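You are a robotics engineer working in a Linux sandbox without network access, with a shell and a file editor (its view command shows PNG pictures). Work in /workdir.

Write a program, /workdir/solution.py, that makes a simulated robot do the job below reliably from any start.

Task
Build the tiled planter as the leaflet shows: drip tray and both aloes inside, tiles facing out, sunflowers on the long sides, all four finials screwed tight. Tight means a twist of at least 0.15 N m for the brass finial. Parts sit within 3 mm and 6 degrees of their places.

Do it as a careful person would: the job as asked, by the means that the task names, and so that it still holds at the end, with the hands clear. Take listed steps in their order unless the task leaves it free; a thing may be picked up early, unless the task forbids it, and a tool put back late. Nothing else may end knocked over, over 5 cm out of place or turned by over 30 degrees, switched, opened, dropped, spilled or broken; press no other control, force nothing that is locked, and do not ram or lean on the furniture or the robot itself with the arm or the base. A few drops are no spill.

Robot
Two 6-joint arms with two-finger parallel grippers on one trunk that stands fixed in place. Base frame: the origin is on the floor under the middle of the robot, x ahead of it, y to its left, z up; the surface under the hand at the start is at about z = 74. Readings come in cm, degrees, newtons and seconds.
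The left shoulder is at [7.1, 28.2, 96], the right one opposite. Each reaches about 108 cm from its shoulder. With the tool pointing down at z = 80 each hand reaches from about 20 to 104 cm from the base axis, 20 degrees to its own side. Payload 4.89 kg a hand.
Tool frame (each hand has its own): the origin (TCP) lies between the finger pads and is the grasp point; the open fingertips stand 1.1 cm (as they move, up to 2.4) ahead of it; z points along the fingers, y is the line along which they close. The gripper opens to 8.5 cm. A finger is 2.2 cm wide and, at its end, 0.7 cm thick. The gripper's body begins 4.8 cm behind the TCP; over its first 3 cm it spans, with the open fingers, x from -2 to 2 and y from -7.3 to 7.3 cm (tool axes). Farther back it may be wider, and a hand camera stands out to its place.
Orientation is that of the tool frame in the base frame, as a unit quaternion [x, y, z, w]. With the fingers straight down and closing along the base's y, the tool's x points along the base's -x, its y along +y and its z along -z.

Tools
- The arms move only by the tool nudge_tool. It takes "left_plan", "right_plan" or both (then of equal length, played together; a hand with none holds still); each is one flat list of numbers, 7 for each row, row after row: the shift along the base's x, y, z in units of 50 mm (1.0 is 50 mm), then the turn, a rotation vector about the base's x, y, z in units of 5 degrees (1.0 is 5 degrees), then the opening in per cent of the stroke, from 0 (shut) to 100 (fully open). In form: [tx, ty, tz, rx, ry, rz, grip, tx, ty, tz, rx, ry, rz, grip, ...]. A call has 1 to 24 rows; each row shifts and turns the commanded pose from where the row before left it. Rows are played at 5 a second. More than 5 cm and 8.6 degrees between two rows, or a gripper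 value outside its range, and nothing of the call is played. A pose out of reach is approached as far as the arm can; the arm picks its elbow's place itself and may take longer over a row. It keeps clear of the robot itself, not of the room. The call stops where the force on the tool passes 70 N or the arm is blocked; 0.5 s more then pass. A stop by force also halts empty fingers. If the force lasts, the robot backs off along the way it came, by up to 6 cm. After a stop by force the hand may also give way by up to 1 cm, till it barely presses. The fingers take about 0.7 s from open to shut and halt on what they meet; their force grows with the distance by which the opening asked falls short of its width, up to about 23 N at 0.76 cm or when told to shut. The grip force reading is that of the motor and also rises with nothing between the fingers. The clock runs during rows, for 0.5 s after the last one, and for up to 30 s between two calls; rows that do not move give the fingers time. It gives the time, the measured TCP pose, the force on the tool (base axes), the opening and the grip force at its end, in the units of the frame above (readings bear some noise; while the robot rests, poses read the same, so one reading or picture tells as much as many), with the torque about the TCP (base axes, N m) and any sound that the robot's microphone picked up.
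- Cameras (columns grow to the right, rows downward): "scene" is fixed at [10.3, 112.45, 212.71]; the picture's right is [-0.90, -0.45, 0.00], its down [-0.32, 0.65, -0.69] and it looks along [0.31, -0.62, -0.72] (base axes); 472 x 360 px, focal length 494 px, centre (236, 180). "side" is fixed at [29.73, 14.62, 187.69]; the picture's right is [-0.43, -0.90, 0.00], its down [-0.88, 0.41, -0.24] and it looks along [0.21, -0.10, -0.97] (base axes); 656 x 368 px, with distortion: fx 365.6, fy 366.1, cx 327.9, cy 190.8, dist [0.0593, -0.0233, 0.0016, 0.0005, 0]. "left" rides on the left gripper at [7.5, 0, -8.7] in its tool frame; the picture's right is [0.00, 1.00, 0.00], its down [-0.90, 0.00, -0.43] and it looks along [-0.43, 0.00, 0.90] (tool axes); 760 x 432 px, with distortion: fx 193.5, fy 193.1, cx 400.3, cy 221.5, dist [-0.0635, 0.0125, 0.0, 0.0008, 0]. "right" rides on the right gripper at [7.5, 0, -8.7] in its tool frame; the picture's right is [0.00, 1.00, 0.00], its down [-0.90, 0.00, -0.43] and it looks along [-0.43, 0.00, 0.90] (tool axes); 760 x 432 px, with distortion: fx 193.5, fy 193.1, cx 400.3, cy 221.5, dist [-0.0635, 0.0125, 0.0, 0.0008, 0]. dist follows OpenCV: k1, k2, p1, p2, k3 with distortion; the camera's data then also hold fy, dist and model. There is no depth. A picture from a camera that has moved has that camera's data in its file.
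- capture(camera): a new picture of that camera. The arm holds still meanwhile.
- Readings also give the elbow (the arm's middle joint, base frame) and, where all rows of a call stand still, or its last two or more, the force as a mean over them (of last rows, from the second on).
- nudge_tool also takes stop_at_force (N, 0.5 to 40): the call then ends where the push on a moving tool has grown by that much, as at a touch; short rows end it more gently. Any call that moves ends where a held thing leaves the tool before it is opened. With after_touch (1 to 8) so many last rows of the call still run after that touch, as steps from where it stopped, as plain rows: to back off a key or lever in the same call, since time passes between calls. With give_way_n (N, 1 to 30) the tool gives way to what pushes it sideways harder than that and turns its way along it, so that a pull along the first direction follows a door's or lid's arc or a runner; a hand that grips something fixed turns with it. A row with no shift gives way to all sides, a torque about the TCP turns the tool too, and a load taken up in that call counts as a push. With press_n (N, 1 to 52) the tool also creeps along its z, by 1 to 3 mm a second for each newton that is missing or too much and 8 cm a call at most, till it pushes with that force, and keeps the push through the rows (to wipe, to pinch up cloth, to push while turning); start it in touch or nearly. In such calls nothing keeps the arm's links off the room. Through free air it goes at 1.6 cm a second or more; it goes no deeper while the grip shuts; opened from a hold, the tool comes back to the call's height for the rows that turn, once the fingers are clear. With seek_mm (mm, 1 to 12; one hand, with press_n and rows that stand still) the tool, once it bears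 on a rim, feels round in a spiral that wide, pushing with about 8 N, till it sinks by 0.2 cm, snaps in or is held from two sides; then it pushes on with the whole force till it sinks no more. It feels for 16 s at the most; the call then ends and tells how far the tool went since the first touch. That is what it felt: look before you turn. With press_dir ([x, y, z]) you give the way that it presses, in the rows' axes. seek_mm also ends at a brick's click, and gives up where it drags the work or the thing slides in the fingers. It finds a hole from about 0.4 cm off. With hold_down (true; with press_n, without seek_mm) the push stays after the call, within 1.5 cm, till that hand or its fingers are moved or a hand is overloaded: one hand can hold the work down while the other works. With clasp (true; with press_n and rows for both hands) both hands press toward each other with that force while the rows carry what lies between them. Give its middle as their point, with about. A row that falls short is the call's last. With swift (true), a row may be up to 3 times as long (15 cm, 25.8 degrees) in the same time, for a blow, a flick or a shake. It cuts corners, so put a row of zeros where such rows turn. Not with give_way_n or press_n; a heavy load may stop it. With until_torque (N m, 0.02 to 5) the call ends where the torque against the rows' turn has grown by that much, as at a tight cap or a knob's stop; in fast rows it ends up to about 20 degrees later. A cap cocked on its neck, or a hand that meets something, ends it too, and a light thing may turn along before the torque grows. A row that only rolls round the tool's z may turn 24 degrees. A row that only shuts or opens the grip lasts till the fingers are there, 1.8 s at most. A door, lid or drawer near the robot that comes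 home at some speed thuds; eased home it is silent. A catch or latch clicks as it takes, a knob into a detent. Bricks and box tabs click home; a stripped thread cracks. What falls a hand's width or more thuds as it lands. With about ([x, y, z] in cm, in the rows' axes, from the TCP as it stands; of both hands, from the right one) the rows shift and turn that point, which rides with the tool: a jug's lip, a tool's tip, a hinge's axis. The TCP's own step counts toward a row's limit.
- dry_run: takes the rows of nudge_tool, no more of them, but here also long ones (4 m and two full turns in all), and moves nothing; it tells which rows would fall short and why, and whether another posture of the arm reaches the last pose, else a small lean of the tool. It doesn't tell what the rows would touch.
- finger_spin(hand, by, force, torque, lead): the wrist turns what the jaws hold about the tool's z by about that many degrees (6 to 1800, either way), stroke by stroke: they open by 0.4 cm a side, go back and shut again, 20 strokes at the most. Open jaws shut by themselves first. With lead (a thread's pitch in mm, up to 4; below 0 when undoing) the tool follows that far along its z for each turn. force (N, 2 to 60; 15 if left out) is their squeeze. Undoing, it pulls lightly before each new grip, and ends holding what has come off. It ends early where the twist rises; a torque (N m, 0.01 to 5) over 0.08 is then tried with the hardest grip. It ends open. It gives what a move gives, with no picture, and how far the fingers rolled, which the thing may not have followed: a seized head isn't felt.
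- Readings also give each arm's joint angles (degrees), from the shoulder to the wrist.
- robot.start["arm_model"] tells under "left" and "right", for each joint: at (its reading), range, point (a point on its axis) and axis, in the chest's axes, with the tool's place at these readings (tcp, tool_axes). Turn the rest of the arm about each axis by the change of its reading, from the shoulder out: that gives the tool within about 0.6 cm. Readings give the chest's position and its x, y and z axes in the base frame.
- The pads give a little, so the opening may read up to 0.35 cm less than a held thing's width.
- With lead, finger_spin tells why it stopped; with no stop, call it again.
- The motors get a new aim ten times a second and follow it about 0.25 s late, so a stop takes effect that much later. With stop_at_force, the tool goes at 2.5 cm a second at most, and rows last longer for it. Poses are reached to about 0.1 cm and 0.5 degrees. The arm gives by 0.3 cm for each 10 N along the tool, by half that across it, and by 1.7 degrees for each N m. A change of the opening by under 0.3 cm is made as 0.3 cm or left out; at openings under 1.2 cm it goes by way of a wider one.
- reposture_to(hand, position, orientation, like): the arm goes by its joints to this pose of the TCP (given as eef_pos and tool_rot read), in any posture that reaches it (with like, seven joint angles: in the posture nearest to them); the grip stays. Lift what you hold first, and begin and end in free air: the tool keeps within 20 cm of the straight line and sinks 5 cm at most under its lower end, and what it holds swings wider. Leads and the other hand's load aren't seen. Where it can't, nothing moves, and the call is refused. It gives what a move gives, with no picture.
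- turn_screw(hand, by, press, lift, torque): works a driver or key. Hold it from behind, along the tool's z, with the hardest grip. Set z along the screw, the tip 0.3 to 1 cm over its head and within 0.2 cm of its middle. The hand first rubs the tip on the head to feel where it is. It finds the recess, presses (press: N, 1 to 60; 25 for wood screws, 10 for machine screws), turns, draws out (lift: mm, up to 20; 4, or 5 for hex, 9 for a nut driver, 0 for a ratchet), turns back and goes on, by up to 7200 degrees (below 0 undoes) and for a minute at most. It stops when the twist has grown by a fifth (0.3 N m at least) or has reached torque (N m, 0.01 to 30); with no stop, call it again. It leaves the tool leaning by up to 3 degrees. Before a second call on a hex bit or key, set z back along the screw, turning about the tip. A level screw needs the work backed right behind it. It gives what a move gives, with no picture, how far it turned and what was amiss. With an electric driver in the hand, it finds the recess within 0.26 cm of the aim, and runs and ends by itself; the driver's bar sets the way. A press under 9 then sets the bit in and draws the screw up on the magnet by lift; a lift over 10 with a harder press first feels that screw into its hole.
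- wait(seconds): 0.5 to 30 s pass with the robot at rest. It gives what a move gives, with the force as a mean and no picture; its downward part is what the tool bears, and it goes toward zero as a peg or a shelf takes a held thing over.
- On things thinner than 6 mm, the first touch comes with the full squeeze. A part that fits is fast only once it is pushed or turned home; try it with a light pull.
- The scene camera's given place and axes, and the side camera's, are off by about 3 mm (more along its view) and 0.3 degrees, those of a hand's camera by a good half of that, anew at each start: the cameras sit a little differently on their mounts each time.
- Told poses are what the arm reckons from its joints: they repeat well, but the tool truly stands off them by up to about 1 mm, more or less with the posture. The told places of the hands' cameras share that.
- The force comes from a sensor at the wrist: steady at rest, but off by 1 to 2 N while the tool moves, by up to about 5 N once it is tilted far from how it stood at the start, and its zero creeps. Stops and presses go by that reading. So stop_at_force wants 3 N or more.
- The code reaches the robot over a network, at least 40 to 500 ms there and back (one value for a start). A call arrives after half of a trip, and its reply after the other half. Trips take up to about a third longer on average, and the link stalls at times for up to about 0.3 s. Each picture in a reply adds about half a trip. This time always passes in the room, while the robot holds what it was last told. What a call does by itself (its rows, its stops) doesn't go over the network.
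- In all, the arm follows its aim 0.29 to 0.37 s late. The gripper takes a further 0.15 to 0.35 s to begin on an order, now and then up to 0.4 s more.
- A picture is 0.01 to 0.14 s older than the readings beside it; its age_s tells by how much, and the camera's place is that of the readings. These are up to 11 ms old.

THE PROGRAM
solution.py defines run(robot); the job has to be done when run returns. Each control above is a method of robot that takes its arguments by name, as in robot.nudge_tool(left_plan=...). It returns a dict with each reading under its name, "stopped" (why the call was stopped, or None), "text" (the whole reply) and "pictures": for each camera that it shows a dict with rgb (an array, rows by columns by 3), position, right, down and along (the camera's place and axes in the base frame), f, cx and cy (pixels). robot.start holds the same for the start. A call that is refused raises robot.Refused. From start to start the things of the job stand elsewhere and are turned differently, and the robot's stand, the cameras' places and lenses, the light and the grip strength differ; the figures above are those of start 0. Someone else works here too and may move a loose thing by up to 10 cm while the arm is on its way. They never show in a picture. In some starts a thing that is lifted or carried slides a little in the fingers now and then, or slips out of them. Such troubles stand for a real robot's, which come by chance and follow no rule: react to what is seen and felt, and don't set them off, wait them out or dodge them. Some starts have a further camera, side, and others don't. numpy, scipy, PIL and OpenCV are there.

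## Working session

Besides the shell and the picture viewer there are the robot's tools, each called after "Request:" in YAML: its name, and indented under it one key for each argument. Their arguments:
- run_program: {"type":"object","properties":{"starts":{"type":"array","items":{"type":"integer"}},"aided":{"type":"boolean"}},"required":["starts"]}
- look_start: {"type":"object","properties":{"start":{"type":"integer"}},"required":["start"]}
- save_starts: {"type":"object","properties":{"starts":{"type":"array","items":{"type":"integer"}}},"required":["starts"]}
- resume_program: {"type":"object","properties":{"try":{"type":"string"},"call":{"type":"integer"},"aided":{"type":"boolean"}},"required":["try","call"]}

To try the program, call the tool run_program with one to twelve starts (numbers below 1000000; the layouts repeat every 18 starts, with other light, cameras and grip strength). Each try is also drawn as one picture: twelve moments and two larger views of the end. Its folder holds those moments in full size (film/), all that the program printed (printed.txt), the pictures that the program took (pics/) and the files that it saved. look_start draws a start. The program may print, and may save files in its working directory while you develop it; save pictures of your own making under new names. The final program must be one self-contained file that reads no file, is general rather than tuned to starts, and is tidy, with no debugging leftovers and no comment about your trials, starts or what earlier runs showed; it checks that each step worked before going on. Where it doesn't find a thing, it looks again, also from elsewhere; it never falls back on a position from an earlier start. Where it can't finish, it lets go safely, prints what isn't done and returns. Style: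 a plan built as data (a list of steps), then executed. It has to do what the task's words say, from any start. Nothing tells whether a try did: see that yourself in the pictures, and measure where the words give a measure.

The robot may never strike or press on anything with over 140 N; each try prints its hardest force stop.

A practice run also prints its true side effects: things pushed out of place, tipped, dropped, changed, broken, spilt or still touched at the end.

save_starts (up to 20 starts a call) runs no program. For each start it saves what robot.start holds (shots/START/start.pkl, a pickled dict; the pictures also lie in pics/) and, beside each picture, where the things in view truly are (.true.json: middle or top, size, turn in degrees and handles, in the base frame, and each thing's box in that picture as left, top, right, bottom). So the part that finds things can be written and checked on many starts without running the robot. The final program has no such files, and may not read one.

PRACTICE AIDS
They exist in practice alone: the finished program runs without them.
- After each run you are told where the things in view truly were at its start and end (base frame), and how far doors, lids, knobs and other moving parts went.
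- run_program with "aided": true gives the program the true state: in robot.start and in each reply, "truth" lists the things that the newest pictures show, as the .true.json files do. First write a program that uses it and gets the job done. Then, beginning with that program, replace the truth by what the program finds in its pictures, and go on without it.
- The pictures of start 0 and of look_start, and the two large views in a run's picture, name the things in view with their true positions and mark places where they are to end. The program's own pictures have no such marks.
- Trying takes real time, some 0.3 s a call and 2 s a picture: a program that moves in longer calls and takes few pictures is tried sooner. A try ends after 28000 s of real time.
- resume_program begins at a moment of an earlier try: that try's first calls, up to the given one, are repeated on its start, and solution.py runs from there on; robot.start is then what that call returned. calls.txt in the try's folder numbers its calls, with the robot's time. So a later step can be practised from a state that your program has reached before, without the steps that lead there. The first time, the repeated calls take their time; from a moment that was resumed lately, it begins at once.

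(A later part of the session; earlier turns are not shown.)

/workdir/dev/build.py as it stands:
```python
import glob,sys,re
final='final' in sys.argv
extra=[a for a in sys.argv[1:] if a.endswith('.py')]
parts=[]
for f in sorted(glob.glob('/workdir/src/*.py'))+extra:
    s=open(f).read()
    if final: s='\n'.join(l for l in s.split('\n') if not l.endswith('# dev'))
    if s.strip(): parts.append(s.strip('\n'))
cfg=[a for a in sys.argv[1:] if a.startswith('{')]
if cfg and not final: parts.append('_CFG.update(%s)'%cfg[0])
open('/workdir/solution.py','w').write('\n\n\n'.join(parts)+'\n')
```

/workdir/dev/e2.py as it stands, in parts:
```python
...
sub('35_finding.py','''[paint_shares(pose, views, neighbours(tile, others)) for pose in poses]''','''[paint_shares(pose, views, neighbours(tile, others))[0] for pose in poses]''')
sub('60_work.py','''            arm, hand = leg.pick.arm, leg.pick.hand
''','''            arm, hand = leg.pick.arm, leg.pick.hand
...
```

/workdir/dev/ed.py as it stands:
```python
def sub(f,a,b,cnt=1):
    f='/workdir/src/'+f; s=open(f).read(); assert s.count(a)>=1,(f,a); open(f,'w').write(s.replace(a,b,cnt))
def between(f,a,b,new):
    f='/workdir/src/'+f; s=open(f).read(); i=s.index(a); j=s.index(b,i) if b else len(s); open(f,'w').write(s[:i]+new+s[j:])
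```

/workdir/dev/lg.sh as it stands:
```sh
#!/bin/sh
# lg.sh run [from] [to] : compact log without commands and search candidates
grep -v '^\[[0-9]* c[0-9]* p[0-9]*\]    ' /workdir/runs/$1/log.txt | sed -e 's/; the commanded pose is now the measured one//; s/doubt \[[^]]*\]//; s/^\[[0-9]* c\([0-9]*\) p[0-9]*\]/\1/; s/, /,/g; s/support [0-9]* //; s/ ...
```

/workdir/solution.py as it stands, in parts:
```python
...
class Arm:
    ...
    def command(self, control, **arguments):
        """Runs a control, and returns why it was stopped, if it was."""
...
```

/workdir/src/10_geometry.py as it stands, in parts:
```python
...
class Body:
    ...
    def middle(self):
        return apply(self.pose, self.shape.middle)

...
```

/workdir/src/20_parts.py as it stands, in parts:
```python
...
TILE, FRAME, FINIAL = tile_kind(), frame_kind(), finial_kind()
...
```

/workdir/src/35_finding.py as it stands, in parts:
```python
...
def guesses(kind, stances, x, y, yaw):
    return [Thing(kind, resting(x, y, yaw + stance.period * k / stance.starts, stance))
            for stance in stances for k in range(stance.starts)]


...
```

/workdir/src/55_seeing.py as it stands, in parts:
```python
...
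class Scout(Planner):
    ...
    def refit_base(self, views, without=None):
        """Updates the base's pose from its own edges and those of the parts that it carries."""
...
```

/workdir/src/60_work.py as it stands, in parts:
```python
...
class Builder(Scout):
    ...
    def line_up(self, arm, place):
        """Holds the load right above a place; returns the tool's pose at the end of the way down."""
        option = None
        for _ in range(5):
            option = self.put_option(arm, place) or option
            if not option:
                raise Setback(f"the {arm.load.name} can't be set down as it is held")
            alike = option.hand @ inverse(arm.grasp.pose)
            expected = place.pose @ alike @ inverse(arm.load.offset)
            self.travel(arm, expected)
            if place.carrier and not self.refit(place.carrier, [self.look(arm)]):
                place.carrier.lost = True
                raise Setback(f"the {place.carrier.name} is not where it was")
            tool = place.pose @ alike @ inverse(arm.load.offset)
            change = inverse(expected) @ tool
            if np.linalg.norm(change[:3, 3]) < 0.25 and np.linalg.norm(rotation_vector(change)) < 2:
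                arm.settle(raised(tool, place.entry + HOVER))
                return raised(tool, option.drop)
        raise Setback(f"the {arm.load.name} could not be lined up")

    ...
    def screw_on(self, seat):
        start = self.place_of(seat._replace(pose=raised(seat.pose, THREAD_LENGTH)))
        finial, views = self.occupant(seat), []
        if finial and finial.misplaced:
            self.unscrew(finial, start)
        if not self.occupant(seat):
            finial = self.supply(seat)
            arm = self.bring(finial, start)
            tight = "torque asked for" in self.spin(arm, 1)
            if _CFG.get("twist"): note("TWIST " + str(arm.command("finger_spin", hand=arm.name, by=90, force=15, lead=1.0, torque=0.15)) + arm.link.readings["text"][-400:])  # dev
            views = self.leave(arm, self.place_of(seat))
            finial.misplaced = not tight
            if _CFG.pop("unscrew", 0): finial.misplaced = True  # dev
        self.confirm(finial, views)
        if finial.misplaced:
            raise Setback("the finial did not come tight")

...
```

```bash
cd /workdir && cat src/55_seeing.py
```

```text
# ---------------------------------------------------------------------------------------------
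# Moving about and looking
# ---------------------------------------------------------------------------------------------

# Where each hand looks from first: x, y toward its own side, and yaw toward its own side.
SURVEY = (54, 36, 0), (54, 10, 0), (68, 10, 0), (83, 10, -90), (86, 36, -90), (70, 36, 0)
SECOND_SURVEY = (48, 24, 50), (62, 0, -50), (76, 20, 120), (76, 32, -140), (60, 30, 130)
SURVEY_HEIGHT = 104.0
WHOLE_TABLE = (34, 122), (-78, 64)


class Scout(Planner):
    """Moves the hands clear of everything, and keeps track of the things by their cameras."""

    def look(self, arm):
        idle = self.other(arm)
        view = View(arm.picture(), arm.mount, [arm.fingers, idle.fingers, Body(HOUSING, idle.pose)])
        _dev_look(self, arm, view)  # dev
        return view

    def move(self, arm, poses):
        stopped = arm.play(poses)
        self.check_grip(arm)
        if stopped:
            raise Setback(f"the {arm.name} arm was stopped: {stopped}")

    def check_grip(self, arm):
        if arm.load and arm.opening < arm.grasp.width - min(0.6 * arm.grasp.width, 0.9):
            thing, arm.load = arm.load, None
            thing.ride(None)
            thing.pose = raised(thing.pose, TABLE - thing.corners[:, 2].min())
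            thing.lost = True
            raise Setback(f"the {thing.name} slipped out of the fingers")

    def travel(self, arm, goal, opening=None):
        """Goes to the lowest safe pose above a goal; the other arm goes home first."""
        idle = self.other(arm)
        if np.linalg.norm(idle.aim[:3, 3] - idle.home[:3, 3]) > 2:
            self.fly(idle, idle.home)
        return self.fly(arm, goal, opening)

    def fly(self, arm, goal, opening=None):
        way = self.way(arm, goal, self.terrain(), opening or arm.grip)
        if way[0, 2, 3] > arm.aim[2, 3] + 0.3:
            self.move(arm, arm.path(arm.aim, way[0], 2.0)[1:])
        arm.grip = opening or arm.grip
        self.move(arm, way[::-2][::-1])
        return way[-1]

    def look_from(self, point, heading, distance=4.0):
        """A picture of a point from the side of `heading`, taken by the handiest arm that can."""
        terrain, poses = self.terrain(), []
        for aside in (0, 30, -30, 60, -60):
            for far in (distance, distance - 4, distance - 8):
                spot = point + apply(turn(z=heading + aside), far * X)
                tool = pointing(*spot[:2], TABLE + 14, heading + aside + 180)
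                tool = raised(tool, max(terrain.shortfall(apply(tool, gripper(STROKE).skin), 2.0), 0))
                poses += [(abs(aside) / 10 + distance - far + self.comfort(arm, tool[None], terrain, 1)[0]
                           + np.linalg.norm(arm.aim[:3, 3] - spot) / 15, arm, tool)
                          for arm in self.arms if not arm.load]
        cost, arm, tool = min(poses, key=lambda entry: entry[0])
        if np.isinf(cost):
            return []
        self.travel(arm, tool, STROKE)
        return [self.look(arm)]

    def survey(self, stations):
        """The views of each arm from a round of stations."""
        views = {}
        for arm in self.arms:
            for x, y, yaw in stations:
                goal = pointing(x, arm.side * y, SURVEY_HEIGHT, arm.side * yaw)
                if self.tabletop:
                    self.travel(arm, goal, STROKE)
                else:
                    self.move(arm, arm.path(arm.aim, goal)[1:])
                views[self.look(arm)] = arm
            self.move(arm, arm.path(arm.aim, arm.home)[1:])
        return views

    def find_parts(self):
        """Maps the table, looking again from other places if parts are missing."""
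        self.things, self.tabletop = [], None
        for arm in self.arms:
            arm.grip = STROKE
            self.move(arm, arm.path(arm.aim, raised(arm.aim, max(SURVEY_HEIGHT - arm.aim[2, 3], 0))))
        self.move(self.arms[1], self.arms[1].path(self.arms[1].aim, self.arms[1].home)[1:])
        self.overview = self.survey(SURVEY)
        board = Board(self.overview, *WHOLE_TABLE)
        self.tabletop, self.things = Tabletop(board), board.find_leaflet()
        for stances, least in ((1, FAIR_FIT), (1, FAINT_FIT), (3, FAINT_FIT)):
            for kind, count in INVENTORY:
                self.things += board.find(kind, count - len(self.of_kind(kind)), self.things,
                                          kind.stances[:stances], self.tabletop, least)
                if kind is TILE and not self.of_kind(RACK) and len(self.of_kind(TILE)) == count:
                    self.things.append(rack_under(self.of_kind(TILE)))
            self.tabletop.find_clutter(board, self.things)
            missing = [kind.name for kind, count in INVENTORY if len(self.of_kind(kind)) < count]
            if not missing:
                return
            if least == FAIR_FIT:
                self.overview.update(self.survey(SECOND_SURVEY))
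        raise Setback(f"not found: {', '.join(missing)}")

    def calibrate(self):
        """Finds how each camera sits on its hand, from views all around one spot."""
        for arm in self.arms[::-1]:
            spot = self.base.middle
            toward = unit((arm.shoulder - spot) * (1, 1, 0))
            spot = spot + toward * max(4 - arm.slack(np.r_[spot[:2], 98]), 0)
            heading = np.degrees(np.arctan2(-toward[1], -toward[0])) + 10 * arm.side
            views = []
            for yaw, height in ((-120, 17), (-40, 23), (40, 17), (120, 23)):
                self.travel(arm, pointing(*spot[:2], TABLE + height, heading - arm.side * yaw))
                views.append(self.look(arm))
            near = [thing for thing in self.things if thing.kind not in (LEAFLET, RACK, ALOE)
                    and np.linalg.norm(thing.middle - spot) < 14 + thing.shape.radius]
            scores = [fit_resting(thing, views, self.things, 0.3, (10, 4, 2)).score for thing in near]
            note(f"near {[(t.kind.name, round(s, 2)) for t, s in zip(near, scores)]}")  # dev
            near = [thing for thing, score in zip(near, scores) if score > FAIR_FIT - 0.1]
            if self.base not in near:
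                self.base.lost = True
                raise Setback("the base is not where it was")
            self.overview.update(dict.fromkeys(views, arm))
            own = [view for view, taker in self.overview.items() if taker is arm]
            fit = Fit([(thing, view) for thing in near for view in views],
                      [Freedom([arm, *own], "mount", [0.17, 0.17, 0.3] + [0.2] * 3)]
                      + [resting_freedom(thing, 0.3) for thing in near], self.things, (5, 3, 2))
            note(f"mount {arm.name} {show(arm.mount)} {fit.score:.2f} doubt {fit.doubt[:6].round(3)} {[t.name for t in near]}")  # dev
            if fit.score < FAIR_FIT:
                raise Setback(f"the {arm.name} camera could not be calibrated")
        for thing in self.standing(self.of_kind(LEAFLET)):
            found = self.refit(thing, best_views(thing, self.overview, 4), FAIR_FIT)
            thing.lost = not found and thing.kind is not RACK
        self.overview.clear()

    def read_tile(self, tile):
        """Looks at the faces of a standing tile till its flower shows."""
        for side, distance in ((-90, 4), (90, 4), (-90, 8), (90, 8)):
            if not tile.motif:
                views = self.look_from(tile.middle, yaw_of(tile.pose) + side, distance)
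                for each in self.of_kind(TILE):
                    if not each.motif:
                        read_motif(each, views, self.things)

    def read_tiles(self):
        loose = [tile for tile in self.of_kind(TILE) if not tile.seat]
        for tile in loose:
            self.read_tile(tile)
        motifs = [tile.motif for tile in self.of_kind(TILE)]
        if any(motifs.count(motif) != count for motif, count in MOTIFS.items()):
            for tile in loose:
                tile.lost = not tile.motif
                if motifs.count(tile.motif) > MOTIFS.get(tile.motif, 0):
                    tile.motif = None
            raise Setback("the flowers on the tiles could not be told apart")

    def refit(self, thing, views, least=None):
        """Updates the pose of a thing that rests; tells whether it is there."""
        if thing is self.base:
            return self.refit_base(views)
        kind, stance, others = thing.kind, stance_of(thing), neighbours(thing, self.things)
        poses = [[about(thing.middle, turn(z=stance.period * k / stance.starts)) @ thing.pose
                  for k in range(stance.starts)]]
        least = least or (FAINT_FIT if kind.shape.radius > 8 else SURE_FIT)
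        for offsets, enough in (([0], GOOD_FIT), ([-0.7, 0, 0.7], least)):
            results = [best_guess([Thing(kind, shift(x, y) @ pose) for pose in group
                                   for x, y in lattice(offsets, offsets)], views, others, 0.3, (10, 4, 2))
                       for group in poses]
            score, best = max(results, key=lambda result: result[0] + 0.04 * (result is results[0]))
            note(f"  refit {thing.name} {show(best.pose)} moved {show(inverse(thing.pose) @ best.pose)} score {score:.2f} {[round(float(r[0]), 2) for r in results[1:] and results]} {_dev_truth(best)}", 2)  # dev
            if score > enough:
                thing.pose = best.pose
                return True
            poses += [[guess.pose for guess in guesses(kind, [other], *thing.middle[:2], 0)]
                      for other in kind.stances if kind is FINIAL and other is not stance]
        return False

    def refit_base(self, views, without=None):
        """Updates the base's pose from its own edges and those of the parts that it carries."""
        base, before = self.base, self.base.pose
        pairs = [(thing, view) for view in views for thing in [base, *self.riders(base)]
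                 if thing.kind not in (ALOE, TRAY) and not thing.misplaced and thing is not without]
        for offsets, enough in (([0], SURE_FIT), ([-0.6, 0, 0.6], FAIR_FIT)):
            results = []
            for x, y in lattice(offsets, offsets):
                base.pose = shift(x, y) @ before
                freedom = resting_freedom(base, 0.25, sway=0.08)
                fit = Fit(pairs, [freedom], self.things, (9, 4, 2), search_grid(freedom))
                results.append((fit.score, *base.middle, yaw_of(base.pose)))
            score, x, y, z, yaw = max(results)
            base.pose = placed(x, y, TABLE, yaw) if score > enough else before
            note(f"  base {show(base.pose)} moved {show(inverse(before) @ base.pose)} z {z - TABLE - 6.15:.2f} score {score:.2f} support {fit.support:.0f} {_dev_truth(base)}", 2)  # dev
            if score > enough:
                return True
        return False

    def search(self, thing):
        """Finds a thing that is not where it was: first around that place, then anywhere."""
        kind = self.loaded_kind(thing)
        known = [other for other in self.standing([thing, *self.riders(thing)])
                 if not other.lost and {other.kind.name, kind.name} != {RACK.name, TILE.name}]
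        least = FAIR_FIT if thing.kind in (BASE, RACK) else SURE_FIT
        for spot in self.likely_spots(thing, kind, known):
            views = [self.look_around(spot, heading) for heading in (180, 60, -60)]
            reach = 15 + thing.shape.radius
            area = [(max(at - reach, low), min(at + reach, high))
                    for at, (low, high) in zip(spot, WHOLE_TABLE)]
            for found in Board(views, *area).find(kind, 1, known, kind.stances, self.tabletop, least):
                return self.adopt(thing, found)
        thing.lost = False
        raise Setback(f"the {thing.name} was not found again")

    def loaded_kind(self, thing):
        """A thing's kind, with the shape that it has together with the parts on it."""
        parts = [part for part in self.riders(thing) if not part.misplaced]
        if not parts:
            return thing.kind
        shape = Shape([Solid(apply(inverse(thing.pose) @ part.pose, solid.corners), solid.drawn)
                       for part in [thing, *parts] for solid in part.shape.solids])
        tops = {round(part.corners[:, 2].max() - TABLE - 0.3) for part in parts if part.kind is not ALOE}
        stance = Stance(np.eye(4), "edges", (0.9, 1.8, *tops), 360)
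        return thing.kind._replace(shape=shape, stances=[stance])

    def likely_spots(self, thing, kind, known):
        yield thing.middle
        board = Board(self.survey(SURVEY), *WHOLE_TABLE)
        for candidate in board.find(kind, 3, known, kind.stances, self.tabletop, FAINT_FIT):
            yield candidate.middle

    def adopt(self, thing, found):
        """Takes over the pose at which a lost thing was found."""
        loaded = bool(self.riders(thing))
        thing.ride(None)
        flipped = loaded and abs(wrap(yaw_of(found.pose) - yaw_of(thing.pose))) > 90
        thing.pose = found.pose @ turn(z=180 * flipped)
        thing.seat, thing.misplaced, thing.lost = None, False, False
        note(f"found {thing.name} at {show(thing.pose)} {_dev_truth(thing)}")  # dev
        if thing is self.base:
            self.reserved = [thing.pose] if loaded else []
        elif thing.kind is TILE and stance_of(thing) is TILE.stances[0]:
            thing.motif = found.motif
            self.read_tile(thing)
        elif thing.kind is TILE and not found.motif:
            thing.pose = thing.pose @ turn(z=180 * (thing.pose[2, 1] < 0))

    def look_around(self, point, heading):
        arm = max(self.arms, key=lambda arm: min(arm.slack(point + 22 * UP), 10)
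                  - np.linalg.norm(arm.aim[:3, 3] - point) / 10)
        spot = np.r_[point[:2], TABLE + 24]
        spot[1] = max(spot[1], self.tabletop.wall + 22)
        spot += unit((arm.shoulder - spot) * (1, 1, 0)) * max(2 - arm.slack(spot), 0)
        self.travel(arm, pointing(*spot, heading + 180), STROKE)
        return self.look(arm)
```

```bash
cd /workdir/dev && python3 - <<'E'
from ed import *
sub('55_seeing.py',"""            poses += [[guess.pose for guess in guesses(kind, [other], *thing.middle[:2], 0)]
                      for other in kind.stances if kind is FINIAL and other is not stance]
""","""            if kind is FINIAL and not thing.seat:
                poses += [[guess.pose for guess in guesses(kind, [other], *thing.middle[:2], 0)]
                          for other in kind.stances if other is not stance]
""")
E
cd /workdir && python3 dev/build.py '{"until":23,"resume":("018_start54",22),"unscrew":1}' && ls runs/018_start54/*.pkl | grep -v look; grep -n "==" runs/018_start54/log.txt | tail -3
```

```text
runs/018_start54/step13.pkl
runs/018_start54/step14.pkl
runs/018_start54/step15.pkl
runs/018_start54/step16.pkl
runs/018_start54/step17.pkl
runs/018_start54/step18.pkl
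runs/018_start54/step19.pkl
runs/018_start54/step20.pkl
runs/018_start54/step21.pkl
runs/018_start54/step22.pkl
runs/018_start54/top.pkl
181:[850 c381 p30] == 20 square the posts for the frame t920.4 cpu 13 mem 121
216:[896 c406 p37] == 21 fit frame 1 of 1 t978.0 cpu 17 mem 121
248:[979 c428 p40] == 22 screw on finial 1 of 4 t1033.2 cpu 18 mem 121
```

Request:
resume_program:
  try: "018_start54"
  call: 428
  aided: true

```text
start 54: the program ran to its end; ended at 1942 s after 112 calls; force stops 0; side effects: none; picture: runs/019_start54/film.png
truly, at the start (base frame, cm): planter base middle [68.5, -3.0, 80.1], turned -90.0 degrees; grooved post middle [69.4, 32.1, 78.1], turned 118.0 degrees; grooved post middle [57.1, 29.1, 78.1], turned 50.0 degrees; grooved post middle [82.3, 28.1, 78.1], turned -57.0 degrees; grooved post middle [56.0, 37.3, 78.1], turned -89.0 degrees; grooved post middle [48.8, 29.6, 78.1], turned 71.0 degrees; grooved post middle [72.6, 27.1, 78.1], turned 154.0 degrees; sunflower tile middle [55.0, 16.9, 78.6], turned -84.0 degrees; sunflower tile middle [63.0, 17.7, 78.6], turned -84.0 degrees; sunflower tile middle [67.0, 18.1, 78.6], turned -84.0 degrees; sunflower tile middle [74.9, 19.0, 78.6], turned -84.0 degrees; daisy tile middle [59.0, 17.3, 78.6], turned -84.0 degrees; daisy tile middle [70.9, 18.6, 78.6], turned -84.0 degrees; zinc drip tray middle [62.7, -29.3, 75.7], turned -88.0 degrees; potted aloe middle [51.7, -31.4, 80.4], turned -41.0 degrees; potted aloe middle [53.4, -13.0, 80.4], turned 91.0 degrees
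truly, at the end (base frame, cm): planter base middle [68.5, -3.1, 80.1], turned -90.0 degrees; grooved post middle [63.9, -3.0, 79.9], turned 90.0 degrees; grooved post middle [63.8, -12.3, 79.9], turned 91.0 degrees; grooved post middle [73.1, -3.1, 79.9], turned -90.0 degrees; grooved post middle [63.9, 6.2, 79.9], turned -87.0 degrees; grooved post middle [73.2, 6.1, 79.9], turned 89.0 degrees; grooved post middle [73.1, -12.3, 79.9], turned -180.0 degrees; sunflower tile middle [63.9, 1.6, 80.1], turned -91.0 degrees; sunflower tile middle [63.9, -7.8, 80.1], turned -90.0 degrees; sunflower tile middle [73.1, -7.7, 80.1], turned 90.0 degrees; sunflower tile middle [73.1, 1.5, 80.1], turned 90.0 degrees; daisy tile middle [68.6, 6.2, 80.1], turned 179.0 degrees; daisy tile middle [68.3, -12.3, 80.1], turned 0.0 degrees; zinc drip tray middle [68.5, -3.0, 77.5], turned -90.0 degrees; potted aloe middle [68.7, 1.6, 82.6], turned 109.0 degrees; potted aloe middle [68.5, -7.6, 82.6], turned 121.0 degrees
screw on finial 1 of 4: the finial did not come tight
screw on finial 1 of 4: the finial does not come off
```

```bash
cd /workdir; dev/lg.sh 019_start54 1 500 | tail -50; grep -n "finge" runs/019_start54/log.txt | cut -c1-330 | tail -30
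```

```text
463   insert finial left -0.06 lateral [ 0.02 -0.21] F [ 0.9 -0.4  2.8] 
464   spin None z 14.20
465   spin None z 13.99
466   spin None z 13.77
467   spin the twist at the wrist rose to the torque asked for z 13.76
471   base [68.53,-2.79,74.0][0,0,89.8] moved [0,0.02,0][0,0,-0.1] z 0.12 score 0.66 TRUTH d[0.03,0.21,0.05] yaw -0 tilt 0/0
471   misfit finial [-0.15,-0.07,-0.16][-0.9,-0.3,0] score [0.71,0.59,0.39,0.32] 
471 SETBACK screw on finial 1 of 4: the finial did not come tight 
471 take finial [73.08,-11.96,85.13][0,0,89.8] right lean 0 cost 1.2 to [73.08,-11.96,85.78][0,0,89.8]
473   refit finial [73.1,-12.06,85.13][0,0,89.8] moved [-0.1,-0.03,0][0,0,0] score 0.62 [] 
478   grasp opening 2.48 of 2.48 err [0.05,-0.15,-0.02][0,0,0.1] F [-0.1 -3.3  1.1]
479   spin None z 14.01
480   spin None z 14.26
481   spin None z 14.43
482   spin None z 14.53
483   spin None z 14.71
486 SETBACK screw on finial 1 of 4: the finial does not come off 
486 take finial [73.08,-11.96,85.13][0,0,89.8] right lean 0 cost 1.2 to [73.08,-11.96,85.78][0,0,89.8]
490   refit finial [73.45,-12.15,85.13][0,0,89.8] moved [-0.19,-0.37,0][0,0,0] score 0.63 [] 
490 take finial [73.45,-12.15,85.13][0,0,89.8] right lean 0 cost 1.2 to [73.08,-11.96,85.78][0,0,89.8]
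492   refit finial [73.43,-12.15,85.13][0,0,89.8] moved [0,0.01,0][0,0,0] score 0.56 [] 
492   refit finial [73.79,-12.16,85.13][0,0,89.8] moved [-0.01,-0.34,0][0,0,0] score 0.57 [] 
492 take finial [73.79,-12.16,85.13][0,0,89.8] right lean 0 cost 1.2 to [73.08,-11.96,85.78][0,0,89.8]
494   refit finial [73.45,-12.16,85.13][0,0,89.8] moved [0,0.35,0][0,0,0] score 0.58 [] 
494   refit finial [73.43,-12.16,85.13][0,0,89.8] moved [0,0.36,0][0,0,0] score 0.59 [] 
494 take finial [73.43,-12.16,85.13][0,0,89.8] right lean 0 cost 1.2 to [73.08,-11.96,85.78][0,0,89.8]
496   refit finial [73.42,-12.16,85.13][0,0,89.8] moved [0,0.01,0][0,0,0] score 0.58 [] 
496   refit finial [73.78,-12.18,85.13][0,0,89.8] moved [-0.02,-0.35,0][0,0,0] score 0.59 [] 
496 take finial [73.78,-12.18,85.13][0,0,89.8] right lean 0 cost 1.2 to [73.08,-11.96,85.78][0,0,89.8]
498   refit finial [73.45,-12.15,85.13][0,0,89.8] moved [0.03,0.34,0][0,0,0] score 0.60 [] 
498   refit finial [73.43,-12.14,85.13][0,0,89.8] moved [0.04,0.35,0][0,0,0] score 0.60 [] 
498 take finial [73.43,-12.14,85.13][0,0,89.8] right lean 0 cost 1.2 to [73.08,-11.96,85.78][0,0,89.8]
500   refit finial [73.42,-12.14,85.13][0,0,89.8] moved [0,0.01,0][0,0,0] score 0.62 [] 
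505   grasp opening 2.4 of 2.48 err [-0.05,-0.08,-0.03][0.1,0.3,-0.1] F [ 0.4 -2.8  0.9]
506   spin it has come off its thread and is still held z 14.28
518   refit finial [71.59,-26.05,74.0][0,0,69.8] moved [-0.18,0.36,0][0,0,0] score 0.65 [] 
518 take finial [71.59,-26.05,74.0][0,0,69.8] right lean 0 cost 0.0 to [73.08,-11.96,85.78][0,0,89.8]
520   refit finial [71.58,-26.06,74.0][0,0,69.8] moved [-0.02,0.01,0][0,0,0] score 0.67 [] 
525   grasp opening 2.4 of 2.48 err [0.03,-0.03,-0.04][0.2,0.2,0] F [ 0.5 -0.1  0.8]
528   base [68.58,-2.87,74.0][0,0,89.7] moved [-0.08,-0.05,0][0,0,-0.1] z 0.15 score 0.72 TRUTH d[0.08,0.23,0.05] yaw -0 tilt 0/0
530   insert finial left 0.49 lateral [0.03 0.  ] F [0.4 0.1 1.2] 
531   seek stopped in row 4 (right hand): it sank and bears again,or is held from two sides lateral [ 0.05 -0.19 -0.02]
532   insert finial left -0.02 lateral [ 0.04 -0.19] F [ 0.3 -0.3  2.8] 
533   spin None z 14.23
534   spin None z 13.95
535   spin None z 13.76
536   spin the twist at the wrist rose to the torque asked for z 13.76
540   base [68.56,-2.86,74.0][0,0,89.7] moved [0.01,0.02,0][0,0,0.1] z 0.13 score 0.71 TRUTH d[0.06,0.24,0.05] yaw -0 tilt 0/0
540   misfit finial [-0.12,-0.08,-0.15][-0.7,-0.3,0.1] score [0.67,0.56,0.35,0.33] 
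540 == 23 screw on finial 2 of 4 t1941.0 cpu 9 mem 118
46:[633 c464 p4]     right finge ['hand', 'by', 'force', 'lead', 'torqu'] t1173.7 [73.06, -12.17, 88.2][0.0, 179.3, -1.1] o3.8 F[0.4, 0.1, 0.1] M[-0.01, 0.06, -0.03]  ['fingers rolled: 720.0', 'strokes: 6'] 
48:[773 c465 p4]     right finge ['hand', 'by', 'force', 'lead', 'torqu'] t1227.8 [73.02, -12.16, 87.99][0.2, 179.1, -2.0] o3.76 F[0.6, -0.5, 0.4] M[0.06, 0.09, -0.02]  ['fingers rolled: 720.0', 'strokes: 6'] 
50:[915 c466 p4]     right finge ['hand', 'by', 'force', 'lead', 'torqu'] t1283.4 [73.02, -12.17, 87.77][-0.4, 179.0, -2.0] o3.76 F[0.7, -0.3, 0.2] M[0.05, 0.12, -0.02]  ['fingers rolled: 720.0', 'strokes: 6'] 
52:[943 c467 p4]     right finge ['hand', 'by', 'force', 'lead', 'torqu'] t1297.2 [73.04, -12.19, 87.76][35.4, 175.2, -1.1] o3.64 F[0.8, -0.4, 0.0] M[0.06, 0.11, -0.01] the twist at the wrist rose to the torque asked for ['fingers rolled: 18.0', 'strokes: 2'] 
69:[1178 c479 p6]     right finge ['hand', 'by', 'force', 'lead', 'torqu'] t1384.5 [73.04, -12.21, 88.01][0.5, 179.8, -0.7] o3.76 F[0.4, -0.4, 0.3] M[0.07, 0.05, -0.01]  ['fingers rolled: -720.0', 'strokes: 6'] 
71:[1396 c480 p6]     right finge ['hand', 'by', 'force', 'lead', 'torqu'] t1452.5 [73.05, -12.17, 88.26][-0.9, -179.6, 1.6] o3.76 F[0.6, -0.3, 0.2] M[0.06, 0.11, -0.03]  ['fingers rolled: -720.0', 'strokes: 6'] 
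73:[1616 c481 p6]     right finge ['hand', 'by', 'force', 'lead', 'torqu'] t1523.4 [73.05, -12.16, 88.43][-1.4, -179.5, 2.3] o3.76 F[0.8, -0.5, 0.6] M[0.07, 0.12, -0.02]  ['fingers rolled: -720.0', 'strokes: 6'] 
75:[1813 c482 p6]     right finge ['hand', 'by', 'force', 'lead', 'torqu'] t1591.4 [73.08, -12.24, 88.53][82.8, -158.1, 1.8] o3.72 F[0.6, -0.3, 0.5] M[0.05, 0.1, -0.02]  ['fingers rolled: -412.0', 'strokes: 7'] 
77:[1993 c483 p6]     right finge ['hand', 'by', 'force', 'lead', 'torqu'] t1654.7 [73.02, -12.18, 88.71][176.7, -21.3, -0.7] o3.84 F[0.7, -0.2, 0.7] M[0.05, 0.12, -0.01]  ['fingers rolled: -470.0', 'strokes: 8'] 
113:[2077 c506 p12]     right finge ['hand', 'by', 'force', 'lead', 'torqu'] t1702.8 [72.75, -12.15, 88.28][-177.1, 31.5, -0.0] o2.4 F[0.4, -0.3, -0.3] M[0.06, 0.06, -0.01] it has come off its thread and is still held ['fingers rolled: -160.0', 'strokes: 2'] 
146:[2309 c533 p15]     right finge ['hand', 'by', 'force', 'lead', 'torqu'] t1812.7 [73.14, -12.25, 88.23][-0.4, -179.7, 0.7] o3.76 F[0.9, 0.1, 0.5] M[-0.01, 0.12, -0.02]  ['fingers rolled: 720.0', 'strokes: 6'] 
148:[2434 c534 p15]     right finge ['hand', 'by', 'force', 'lead', 'torqu'] t1866.4 [73.07, -12.22, 87.95][0.4, -179.6, 2.2] o3.72 F[0.6, -0.4, 0.6] M[0.06, 0.09, -0.01]  ['fingers rolled: 720.0', 'strokes: 6'] 
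150:[2535 c535 p15]     right finge ['hand', 'by', 'force', 'lead', 'torqu'] t1922.0 [73.13, -12.19, 87.76][0.0, 180.0, -2.7] o3.72 F[0.5, -0.3, 0.8] M[0.04, 0.08, -0.01]  ['fingers rolled: 720.0', 'strokes: 6'] 
152:[2555 c536 p15]     right finge ['hand', 'by', 'force', 'lead', 'torqu'] t1935.2 [73.13, -12.23, 87.76][16.4, 179.0, -1.3] o3.76 F[0.5, 0.0, 0.5] M[0.0, 0.08, 0.0] the twist at the wrist rose to the torque asked for ['fingers rolled: 0.0', 'strokes: 2'] 
```

```bash
cd /workdir && grep -h "  base \[" runs/017_start54/log.txt runs/018_start54/log.txt | sed -e 's/moved.*z/z/; s/\[0.0, 0.0, /[/; s/support//' | cut -c1-130 | awk 'NR%2==1' | tail -42; grep -h "^.*mount" runs/017_start54/log.txt | cut -c1-150
```

```text
[176 c47 p20]   base [68.58, -2.9, 74.0][89.9] z 0.01 score 0.62  3810 TRUTH d[0.08, 0.1, 0.05] yaw -0 tilt 0/0
[446 c80 p26]   base [68.53, -2.85, 74.0][90.0] z 0.02 score 0.68  908 TRUTH d[0.03, 0.15, 0.05] yaw 0 tilt 0/0
[501 c99 p29]   base [68.57, -2.82, 74.0][90.0] z 0.00 score 0.61  428 TRUTH d[0.07, 0.18, 0.05] yaw 0 tilt 0/0
[558 c119 p32]   base [68.48, -2.85, 74.0][90.0] z -0.03 score 0.63  684 TRUTH d[-0.02, 0.15, 0.05] yaw -0 tilt 0/0
[631 c140 p35]   base [68.63, -2.95, 74.0][89.9] z -0.02 score 0.68  953 TRUTH d[0.13, 0.05, 0.05] yaw -0 tilt 0/0
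[677 c161 p38]   base [68.61, -2.98, 74.0][90.0] z -0.04 score 0.62  659 TRUTH d[0.11, 0.02, 0.05] yaw 0 tilt 0/0
[718 c181 p41]   base [68.63, -2.94, 74.0][90.0] z -0.02 score 0.64  1010 TRUTH d[0.13, 0.06, 0.05] yaw -0 tilt 0/0
[757 c199 p44]   base [68.62, -2.98, 74.0][89.9] z -0.01 score 0.59  755 TRUTH d[0.12, 0.02, 0.05] yaw -0 tilt 0/0
[821 c218 p47]   base [68.59, -2.93, 74.0][89.9] z 0.01 score 0.63  1191 TRUTH d[0.09, 0.07, 0.05] yaw -0 tilt 0/0
[885 c238 p50]   base [68.57, -2.95, 74.0][90.1] z 0.01 score 0.58  812 TRUTH d[0.07, 0.05, 0.05] yaw 0 tilt 0/0
[908 c249 p52]   base [68.62, -2.93, 74.0][89.8] z 0.00 score 0.62  541 TRUTH d[0.12, 0.07, 0.05] yaw -0 tilt 0/0
[986 c280 p56]   base [68.54, -2.87, 74.0][90.1] z 0.05 score 0.62  942 TRUTH d[0.04, 0.13, 0.05] yaw 0 tilt 0/0
[986 c280 p56]   base [68.54, -2.86, 74.0][90.2] z 0.05 score 0.63  867 TRUTH d[0.04, 0.14, 0.05] yaw 0 tilt 0/0
[1130 c331 p60]   base [68.66, -2.9, 74.0][90.0] z 0.06 score 0.63  498 TRUTH d[0.16, 0.1, 0.05] yaw 0 tilt 0/0
[1281 c390 p64]   base [68.69, -2.91, 74.0][90.2] z 0.06 score 0.59  570 TRUTH d[0.19, 0.09, 0.05] yaw 0 tilt 0/0
[1281 c390 p64]   base [68.68, -2.92, 74.0][90.1] z 0.06 score 0.59  492 TRUTH d[0.18, 0.08, 0.05] yaw 0 tilt 0/0
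[1416 c438 p68]   base [68.57, -2.82, 74.0][90.3] z 0.05 score 0.62  856 TRUTH d[0.07, 0.18, 0.05] yaw 0 tilt 0/0
[1519 c482 p72]   base [68.69, -2.94, 74.0][90.0] z 0.02 score 0.61  939 TRUTH d[0.09, 0.06, 0.05] yaw 0 tilt 0/0
[1520 c482 p72]   base [68.69, -2.93, 74.0][90.0] z 0.02 score 0.61  864 TRUTH d[0.09, 0.07, 0.05] yaw 0 tilt 0/0
[1826 c571 p76]   base [68.71, -2.93, 74.0][90.1] z 0.03 score 0.58  863 TRUTH d[0.11, 0.07, 0.05] yaw 0 tilt 0/0
[1997 c622 p80]   base [68.75, -2.87, 74.0][90.0] z 0.05 score 0.62  574 TRUTH d[0.15, 0.13, 0.05] yaw 0 tilt 0/0
[1997 c622 p80]   base [68.75, -2.87, 74.0][90.0] z 0.05 score 0.62  495 TRUTH d[0.15, 0.13, 0.05] yaw 0 tilt 0/0
[2082 c658 p84]   base [68.61, -2.83, 74.0][90.1] z 0.05 score 0.61  853 TRUTH d[0.01, 0.17, 0.05] yaw 0 tilt 0/0
[2234 c718 p88]   base [68.7, -2.89, 74.0][90.1] z 0.03 score 0.59  942 TRUTH d[0.1, 0.11, 0.05] yaw 0 tilt 0/0
[2234 c718 p88]   base [68.7, -2.89, 74.0][90.1] z 0.04 score 0.59  868 TRUTH d[0.1, 0.11, 0.05] yaw 0 tilt 0/0
[578 c260 p4]   base [68.65, -2.91, 74.0][90.0] z 0.04 score 0.61  1708 TRUTH d[0.15, 0.09, 0.05] yaw 0 tilt 0/0
[633 c283 p8]   base [68.67, -2.92, 74.0][89.9] z 0.05 score 0.61  1698 TRUTH d[0.17, 0.08, 0.05] yaw -0 tilt 0/0
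[679 c303 p12]   base [68.56, -2.96, 74.0][90.0] z 0.06 score 0.60  1669 TRUTH d[0.06, 0.04, 0.05] yaw 0 tilt 0/0
[716 c322 p16]   base [68.6, -2.94, 74.0][89.8] z 0.01 score 0.58  1628 TRUTH d[0.1, 0.06, 0.05] yaw -0 tilt 0/0
[727 c327 p18]   base [68.57, -2.87, 74.0][90.0] z 0.15 score 0.66  989 TRUTH d[0.07, 0.13, 0.05] yaw 0 tilt 0/0
[742 c333 p20]   base [68.64, -2.9, 74.0][90.0] z 0.10 score 0.60  909 TRUTH d[0.14, 0.1, 0.05] yaw -0 tilt 0/0
[755 c339 p22]   base [68.54, -2.86, 74.0][90.0] z 0.19 score 0.62  871 TRUTH d[0.04, 0.14, 0.05] yaw -0 tilt 0/0
[806 c361 p26]   base [68.62, -3.03, 74.0][90.1] z 0.11 score 0.61  1390 TRUTH d[0.12, -0.03, 0.05] yaw 0 tilt 0/0
[850 c381 p30]   base [68.6, -2.8, 74.0][89.8] z 0.14 score 0.60  1406 TRUTH d[0.1, 0.2, 0.05] yaw -0 tilt 0/0
[861 c387 p32]   base [68.53, -2.92, 74.0][89.9] z 0.14 score 0.62  1348 TRUTH d[0.03, 0.08, 0.05] yaw -0 tilt 0/0
[873 c392 p34]   base [68.64, -2.87, 74.0][89.9] z 0.15 score 0.57  1028 TRUTH d[0.14, 0.13, 0.05] yaw -0 tilt 0/0
[891 c403 p36]   base [68.62, -2.91, 74.0][89.9] z 0.11 score 0.55  1026 TRUTH d[0.12, 0.09, 0.05] yaw -0 tilt 0/0
[917 c416 p39]   base [68.52, -2.85, 74.0][89.9] z 0.20 score 0.63  182 TRUTH d[0.02, 0.15, 0.05] yaw -0 tilt 0/0
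[1031 c452 p44]   base [68.55, -2.83, 74.0][89.8] z 0.13 score 0.73  791 TRUTH d[0.05, 0.17, 0.05] yaw -0 tilt 0/0
[137 c37 p16] mount right [0.08, -0.09, -0.11][-0.1, -0.0, -0.0] 0.68 doubt [0.029 0.016 0.012 0.034 0.09  0.178] ['base']
[175 c47 p20] mount left [0.01, -0.2, 0.1][-0.1, -0.0, 0.0] 0.69 doubt [0.03  0.016 0.011 0.033 0.09  0.178] ['base']
```

```bash
cd /workdir && cat src/30_vision.py
```

```text
# ---------------------------------------------------------------------------------------------
# Pictures
# ---------------------------------------------------------------------------------------------

WOOD = 4.88, 0.31, 0.34
TONE_UNIT = np.float32(1 / 4000)


class View:
    """A picture with its camera. `mount` corrects the told camera pose; `screens` block the view."""

    def __init__(self, picture, mount=None, screens=()):
        left, _, right = np.linalg.svd(np.array([picture[k] for k in ("right", "down", "along")]).T)
        self.told = shift(*picture["position"])
        self.told[:3, :3] = left @ right
        self.focal = np.array([picture["f"], picture.get("fy", picture["f"])])
        self.centre = np.array([picture["cx"], picture["cy"]]) - 0.5
        self.lens = np.asarray(picture.get("dist", np.zeros(5)), float)
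        self.mount = np.eye(4) if mount is None else mount
        logs = np.log(cv2.GaussianBlur(np.float32(picture["rgb"]), (0, 0), 0.6) + 25.0)
        red, green, blue = np.moveaxis(logs, -1, 0)
        self.image = np.int16(np.dstack([(red + green + blue) / 3, 1.6 * (red - green),
                                         0.8 * ((red + green) / 2 - blue)]) / TONE_UNIT)
        self.screened = self.cover(screens)

    @property
    def pose(self):
        return self.told @ self.mount

    @property
    def eye(self):
        return self.pose[:3, 3]

    def project(self, points):
        """Pixels of points; those behind the camera or far to its side come out off the picture."""
        local = apply(inverse(self.pose), points)
        depth = np.maximum(local[..., 2], 1e-3)
        x, y = local[..., 0] / depth, local[..., 1] / depth
        k1, k2, p1, p2, k3 = self.lens
        r = np.minimum(x * x + y * y, 7.0)
        gain = 1 + r * (k1 + r * (k2 + r * k3))
        bent = np.stack([x * gain + 2 * p1 * x * y + p2 * (r + 2 * x * x),
                         y * gain + 2 * p2 * x * y + p1 * (r + 2 * y * y)], -1)
        return np.clip(bent * self.focal + self.centre, -1e4, 1e4)

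    def cover(self, bodies):
        """The mask of the pixels that bodies may cover."""
        mask = np.zeros(self.image.shape[:2], np.uint8)
        for body in bodies:
            for solid in body.shape.solids:
                points = apply(body.pose, solid.outline_points)
                points = points[(points - self.eye) @ self.pose[:3, 2] > 0.5]
                if len(points) > 2:
                    hull = cv2.convexHull(np.round(self.project(points)).astype(np.int32))
                    cv2.fillConvexPoly(mask, hull, 255)
        return cv2.dilate(mask, np.ones((5, 5), np.uint8))

    def shows(self, pixels, mask=None, border=2):
        """Whether pixels lie in the picture and off a mask, by default that of the screens."""
        size = np.array(self.image.shape[1::-1])
        inside = np.all((pixels >= border) & (pixels < size - 1 - border), axis=-1)
        return inside & (self.sample(self.screened if mask is None else mask, pixels) == 0)

    def tones(self, pixels):
        """Brightness, redness and yellowness, on a logarithmic scale."""
        return self.sample(self.image, pixels) * TONE_UNIT

    def wood(self):
        spots = lattice(np.arange(45, 100, 1.5), np.arange(-55, 55, 1.5), [TABLE])
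        pixels = self.project(spots[unit(self.eye - spots)[:, 2] > 0.35])
        tones = self.tones(pixels[self.shows(pixels)])
        wood = tones[(tones[:, 1] > 0.14) & (tones[:, 2] > 0.2)]
        return np.float32(np.median(wood if len(wood) > 20 else [WOOD], axis=0))

    def tints(self, pixels):
        """The tones, less those of the table's wood."""
        return self.tones(pixels) - self.wood

    @staticmethod
    def sample(image, pixels):
        flat = pixels.reshape(-1, 2).astype(np.float32)
        grid = np.pad(flat, ((0, 1024 - len(flat) % 1024), (0, 0))).reshape(-1, 1024, 2)
        values = cv2.remap(image, grid, None, cv2.INTER_LINEAR, borderMode=cv2.BORDER_REPLICATE)
        return values.reshape(-1, *image.shape[2:])[:len(flat)].reshape(
            *pixels.shape[:-1], *image.shape[2:])


# ---------------------------------------------------------------------------------------------
# Fitting shapes to the edges in pictures
# ---------------------------------------------------------------------------------------------

class Trace:
    """The visible edge points of a body in a view, and the picture's edges across each of them."""

    PEAKS = 5
    FAINT = 0.035

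    def __init__(self, body, view, reach, others=()):
        self.body, self.view = body, view
        eye = view.eye
        points, tangents, weights = body.shape.outline(apply(inverse(body.pose), eye))
        world = apply(body.pose, points)
        pixels = view.project(world)
        along = view.project(apply(body.pose, points + 0.01 * tangents)) - pixels
        seen = view.shows(pixels, border=4) & ~body.hides(world, eye, 0.02)
        for other in others:
            seen[seen] = ~other.hides(world[seen], eye, 0.03)
        self.points, self.pixels, along = points[seen], pixels[seen], along[seen]
        pitch = np.linalg.norm(along, axis=1) * EDGE_STEP / 0.01
        self.weights = weights[seen] * np.minimum(pitch / 3.0, 1.5)
        along = unit(along)
        self.across = along[:, ::-1] * [1, -1]
        self._find_edges(along, reach)

    def _find_edges(self, along, reach):
        steps = np.arange(-reach - 1.5, reach + 1.6, 0.5)
        line = self.pixels[:, None] + steps[:, None] * self.across[:, None]
        tones = sum(self.view.tones(line + k * along[:, None]) for k in (-1.5, 0.0, 1.5)) / 3
        slope = np.linalg.norm(tones[:, 3:] - tones[:, :-3], axis=-1)
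        before, here, after = slope[:, :-2], slope[:, 1:-1], slope[:, 2:]
        peak = (here >= before) & (here > after)
        where = steps[1:-4] + 0.75 + 0.25 * (before - after) / np.minimum(
            before - 2 * here + after, -1e-9)
        strength = np.where(peak, here ** 2 / (here ** 2 + self.FAINT ** 2), 0.0)
        strength *= np.sqrt(here / np.maximum(slope.max(1, initial=0), 1e-6)[:, None])
        best = np.argsort(-strength, axis=1)[:, :self.PEAKS]
        self.offsets = np.take_along_axis(np.where(peak, where, 0.0), best, 1)
        self.strengths = np.take_along_axis(strength, best, 1)

    def moved(self):
        """How far each point has gone across its edge since the picture was searched."""
        pixels = self.view.project(apply(self.body.pose, self.points))
        return np.einsum("ij,ij->i", pixels - self.pixels, self.across)


class Freedom:
    """A pose that a fit may change. `spread` is the prior along `axes`; 0 holds an axis fast."""

    def __init__(self, holders, field, spread, axes=None):
        self.holders, self.field = holders, field
        first = getattr(holders[0], field)
        self.axes = first if axes is None else axes
        self.offset = inverse(self.axes) @ first
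        self.spread = np.asarray(spread, float)
        self.free = self.spread > 0
        self.size = int(self.free.sum())

    def set(self, values):
        step = np.zeros(6)
        step[self.free] = values * self.spread[self.free]
        pose = nudged(self.axes, step) @ self.offset
        for holder in self.holders:
            setattr(holder, self.field, pose)


class Fit:
    """Moves the free poses till the bodies' edges lie on the pictures' edges."""

    def __init__(self, pairs, freedoms, others=(), reach=(7, 3, 2), search=None):
        self.freedoms = freedoms
        self.values = np.zeros(sum(freedom.size for freedom in freedoms))
        self.score, self.support = 0.0, 0.0
        self.doubt = np.concatenate([freedom.spread[freedom.free] for freedom in freedoms])
        for count, width in enumerate(reach):
            self.traces = [Trace(body, view, width, [o for o in others if o is not body])
                           for body, view in pairs]
            if sum(len(trace.points) for trace in self.traces) < 12:
                return
            self._round(width, search if count == 0 else None)

    def _set(self, values):
        ends = np.cumsum([freedom.size for freedom in self.freedoms])
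        for freedom, end in zip(self.freedoms, ends):
            freedom.set(values[end - freedom.size:end])

    def _moved(self, values):
        self._set(values)
        return np.concatenate([trace.moved() for trace in self.traces])

    def _round(self, width, search):
        offsets, strengths, weights = (np.concatenate([getattr(t, name) for t in self.traces])
                                       for name in ("offsets", "strengths", "weights"))
        count = len(self.values)
        slopes = np.stack([self._moved(self.values + 0.01 * row) / 0.01 for row in np.eye(count)], 1)

        def agreement(step, blur):
            misses = offsets - (slopes @ step)[:, None]
            return strengths * np.exp(-0.5 * (misses / blur) ** 2)

        step = np.zeros(count)
        if search is not None:
            step = max(search, key=lambda s: weights @ agreement(s, 1.1).max(1))
        widest = 1.2 if search is not None else max(width / 2.5, 0.7)
        for blur in np.geomspace(widest, 0.6, 12):
            shares = agreement(step, blur)
            shares /= shares.sum(1, keepdims=True) + 0.25
            shares *= weights[:, None] / (blur ** 2 + 0.6)
            normal = slopes.T @ (slopes * shares.sum(1)[:, None]) + np.eye(count)
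            step = np.linalg.solve(normal, slopes.T @ (shares * offsets).sum(1) - self.values)
        self.support = weights.sum()
        self.score = weights @ agreement(step, 0.7).max(1) / self.support
        spread = np.concatenate([freedom.spread[freedom.free] for freedom in self.freedoms])
        self.doubt = np.sqrt(np.diag(np.linalg.inv(normal))) * spread
        self.values = self.values + step
        self._set(self.values)
```

```bash
cd /workdir/dev && python3 - <<'E'
from ed import *
sub('55_seeing.py',"""        if thing is self.base:
            return self.refit_base(views)
        kind,""","""        if thing is self.base or (thing.kind is FINIAL and thing.seat):
            return self.refit_base(views)
        kind,""")
sub('55_seeing.py',"""            if kind is FINIAL and not thing.seat:
                poses += [[guess.pose for guess in guesses(kind, [other], *thing.middle[:2], 0)]
                          for other in kind.stances if other is not stance]
""","""            poses += [[guess.pose for guess in guesses(kind, [other], *thing.middle[:2], 0)]
                      for other in kind.stances if kind is FINIAL and other is not stance]
""")
sub('60_work.py',"""        for _ in range(5):
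            stopped = arm.command("finger_spin\"""","""        for _ in range(6):
            stopped = arm.command("finger_spin\"""")
E
cd /workdir && python3 dev/build.py && python3 -c "import ast;ast.parse(open('solution.py').read())" && tail -3 solution.py
```

```text
            print(f"Not done: '{step.name}' and the {len(PLAN) - number - 1} steps after it.")
            return
    print("The planter is built.")
```

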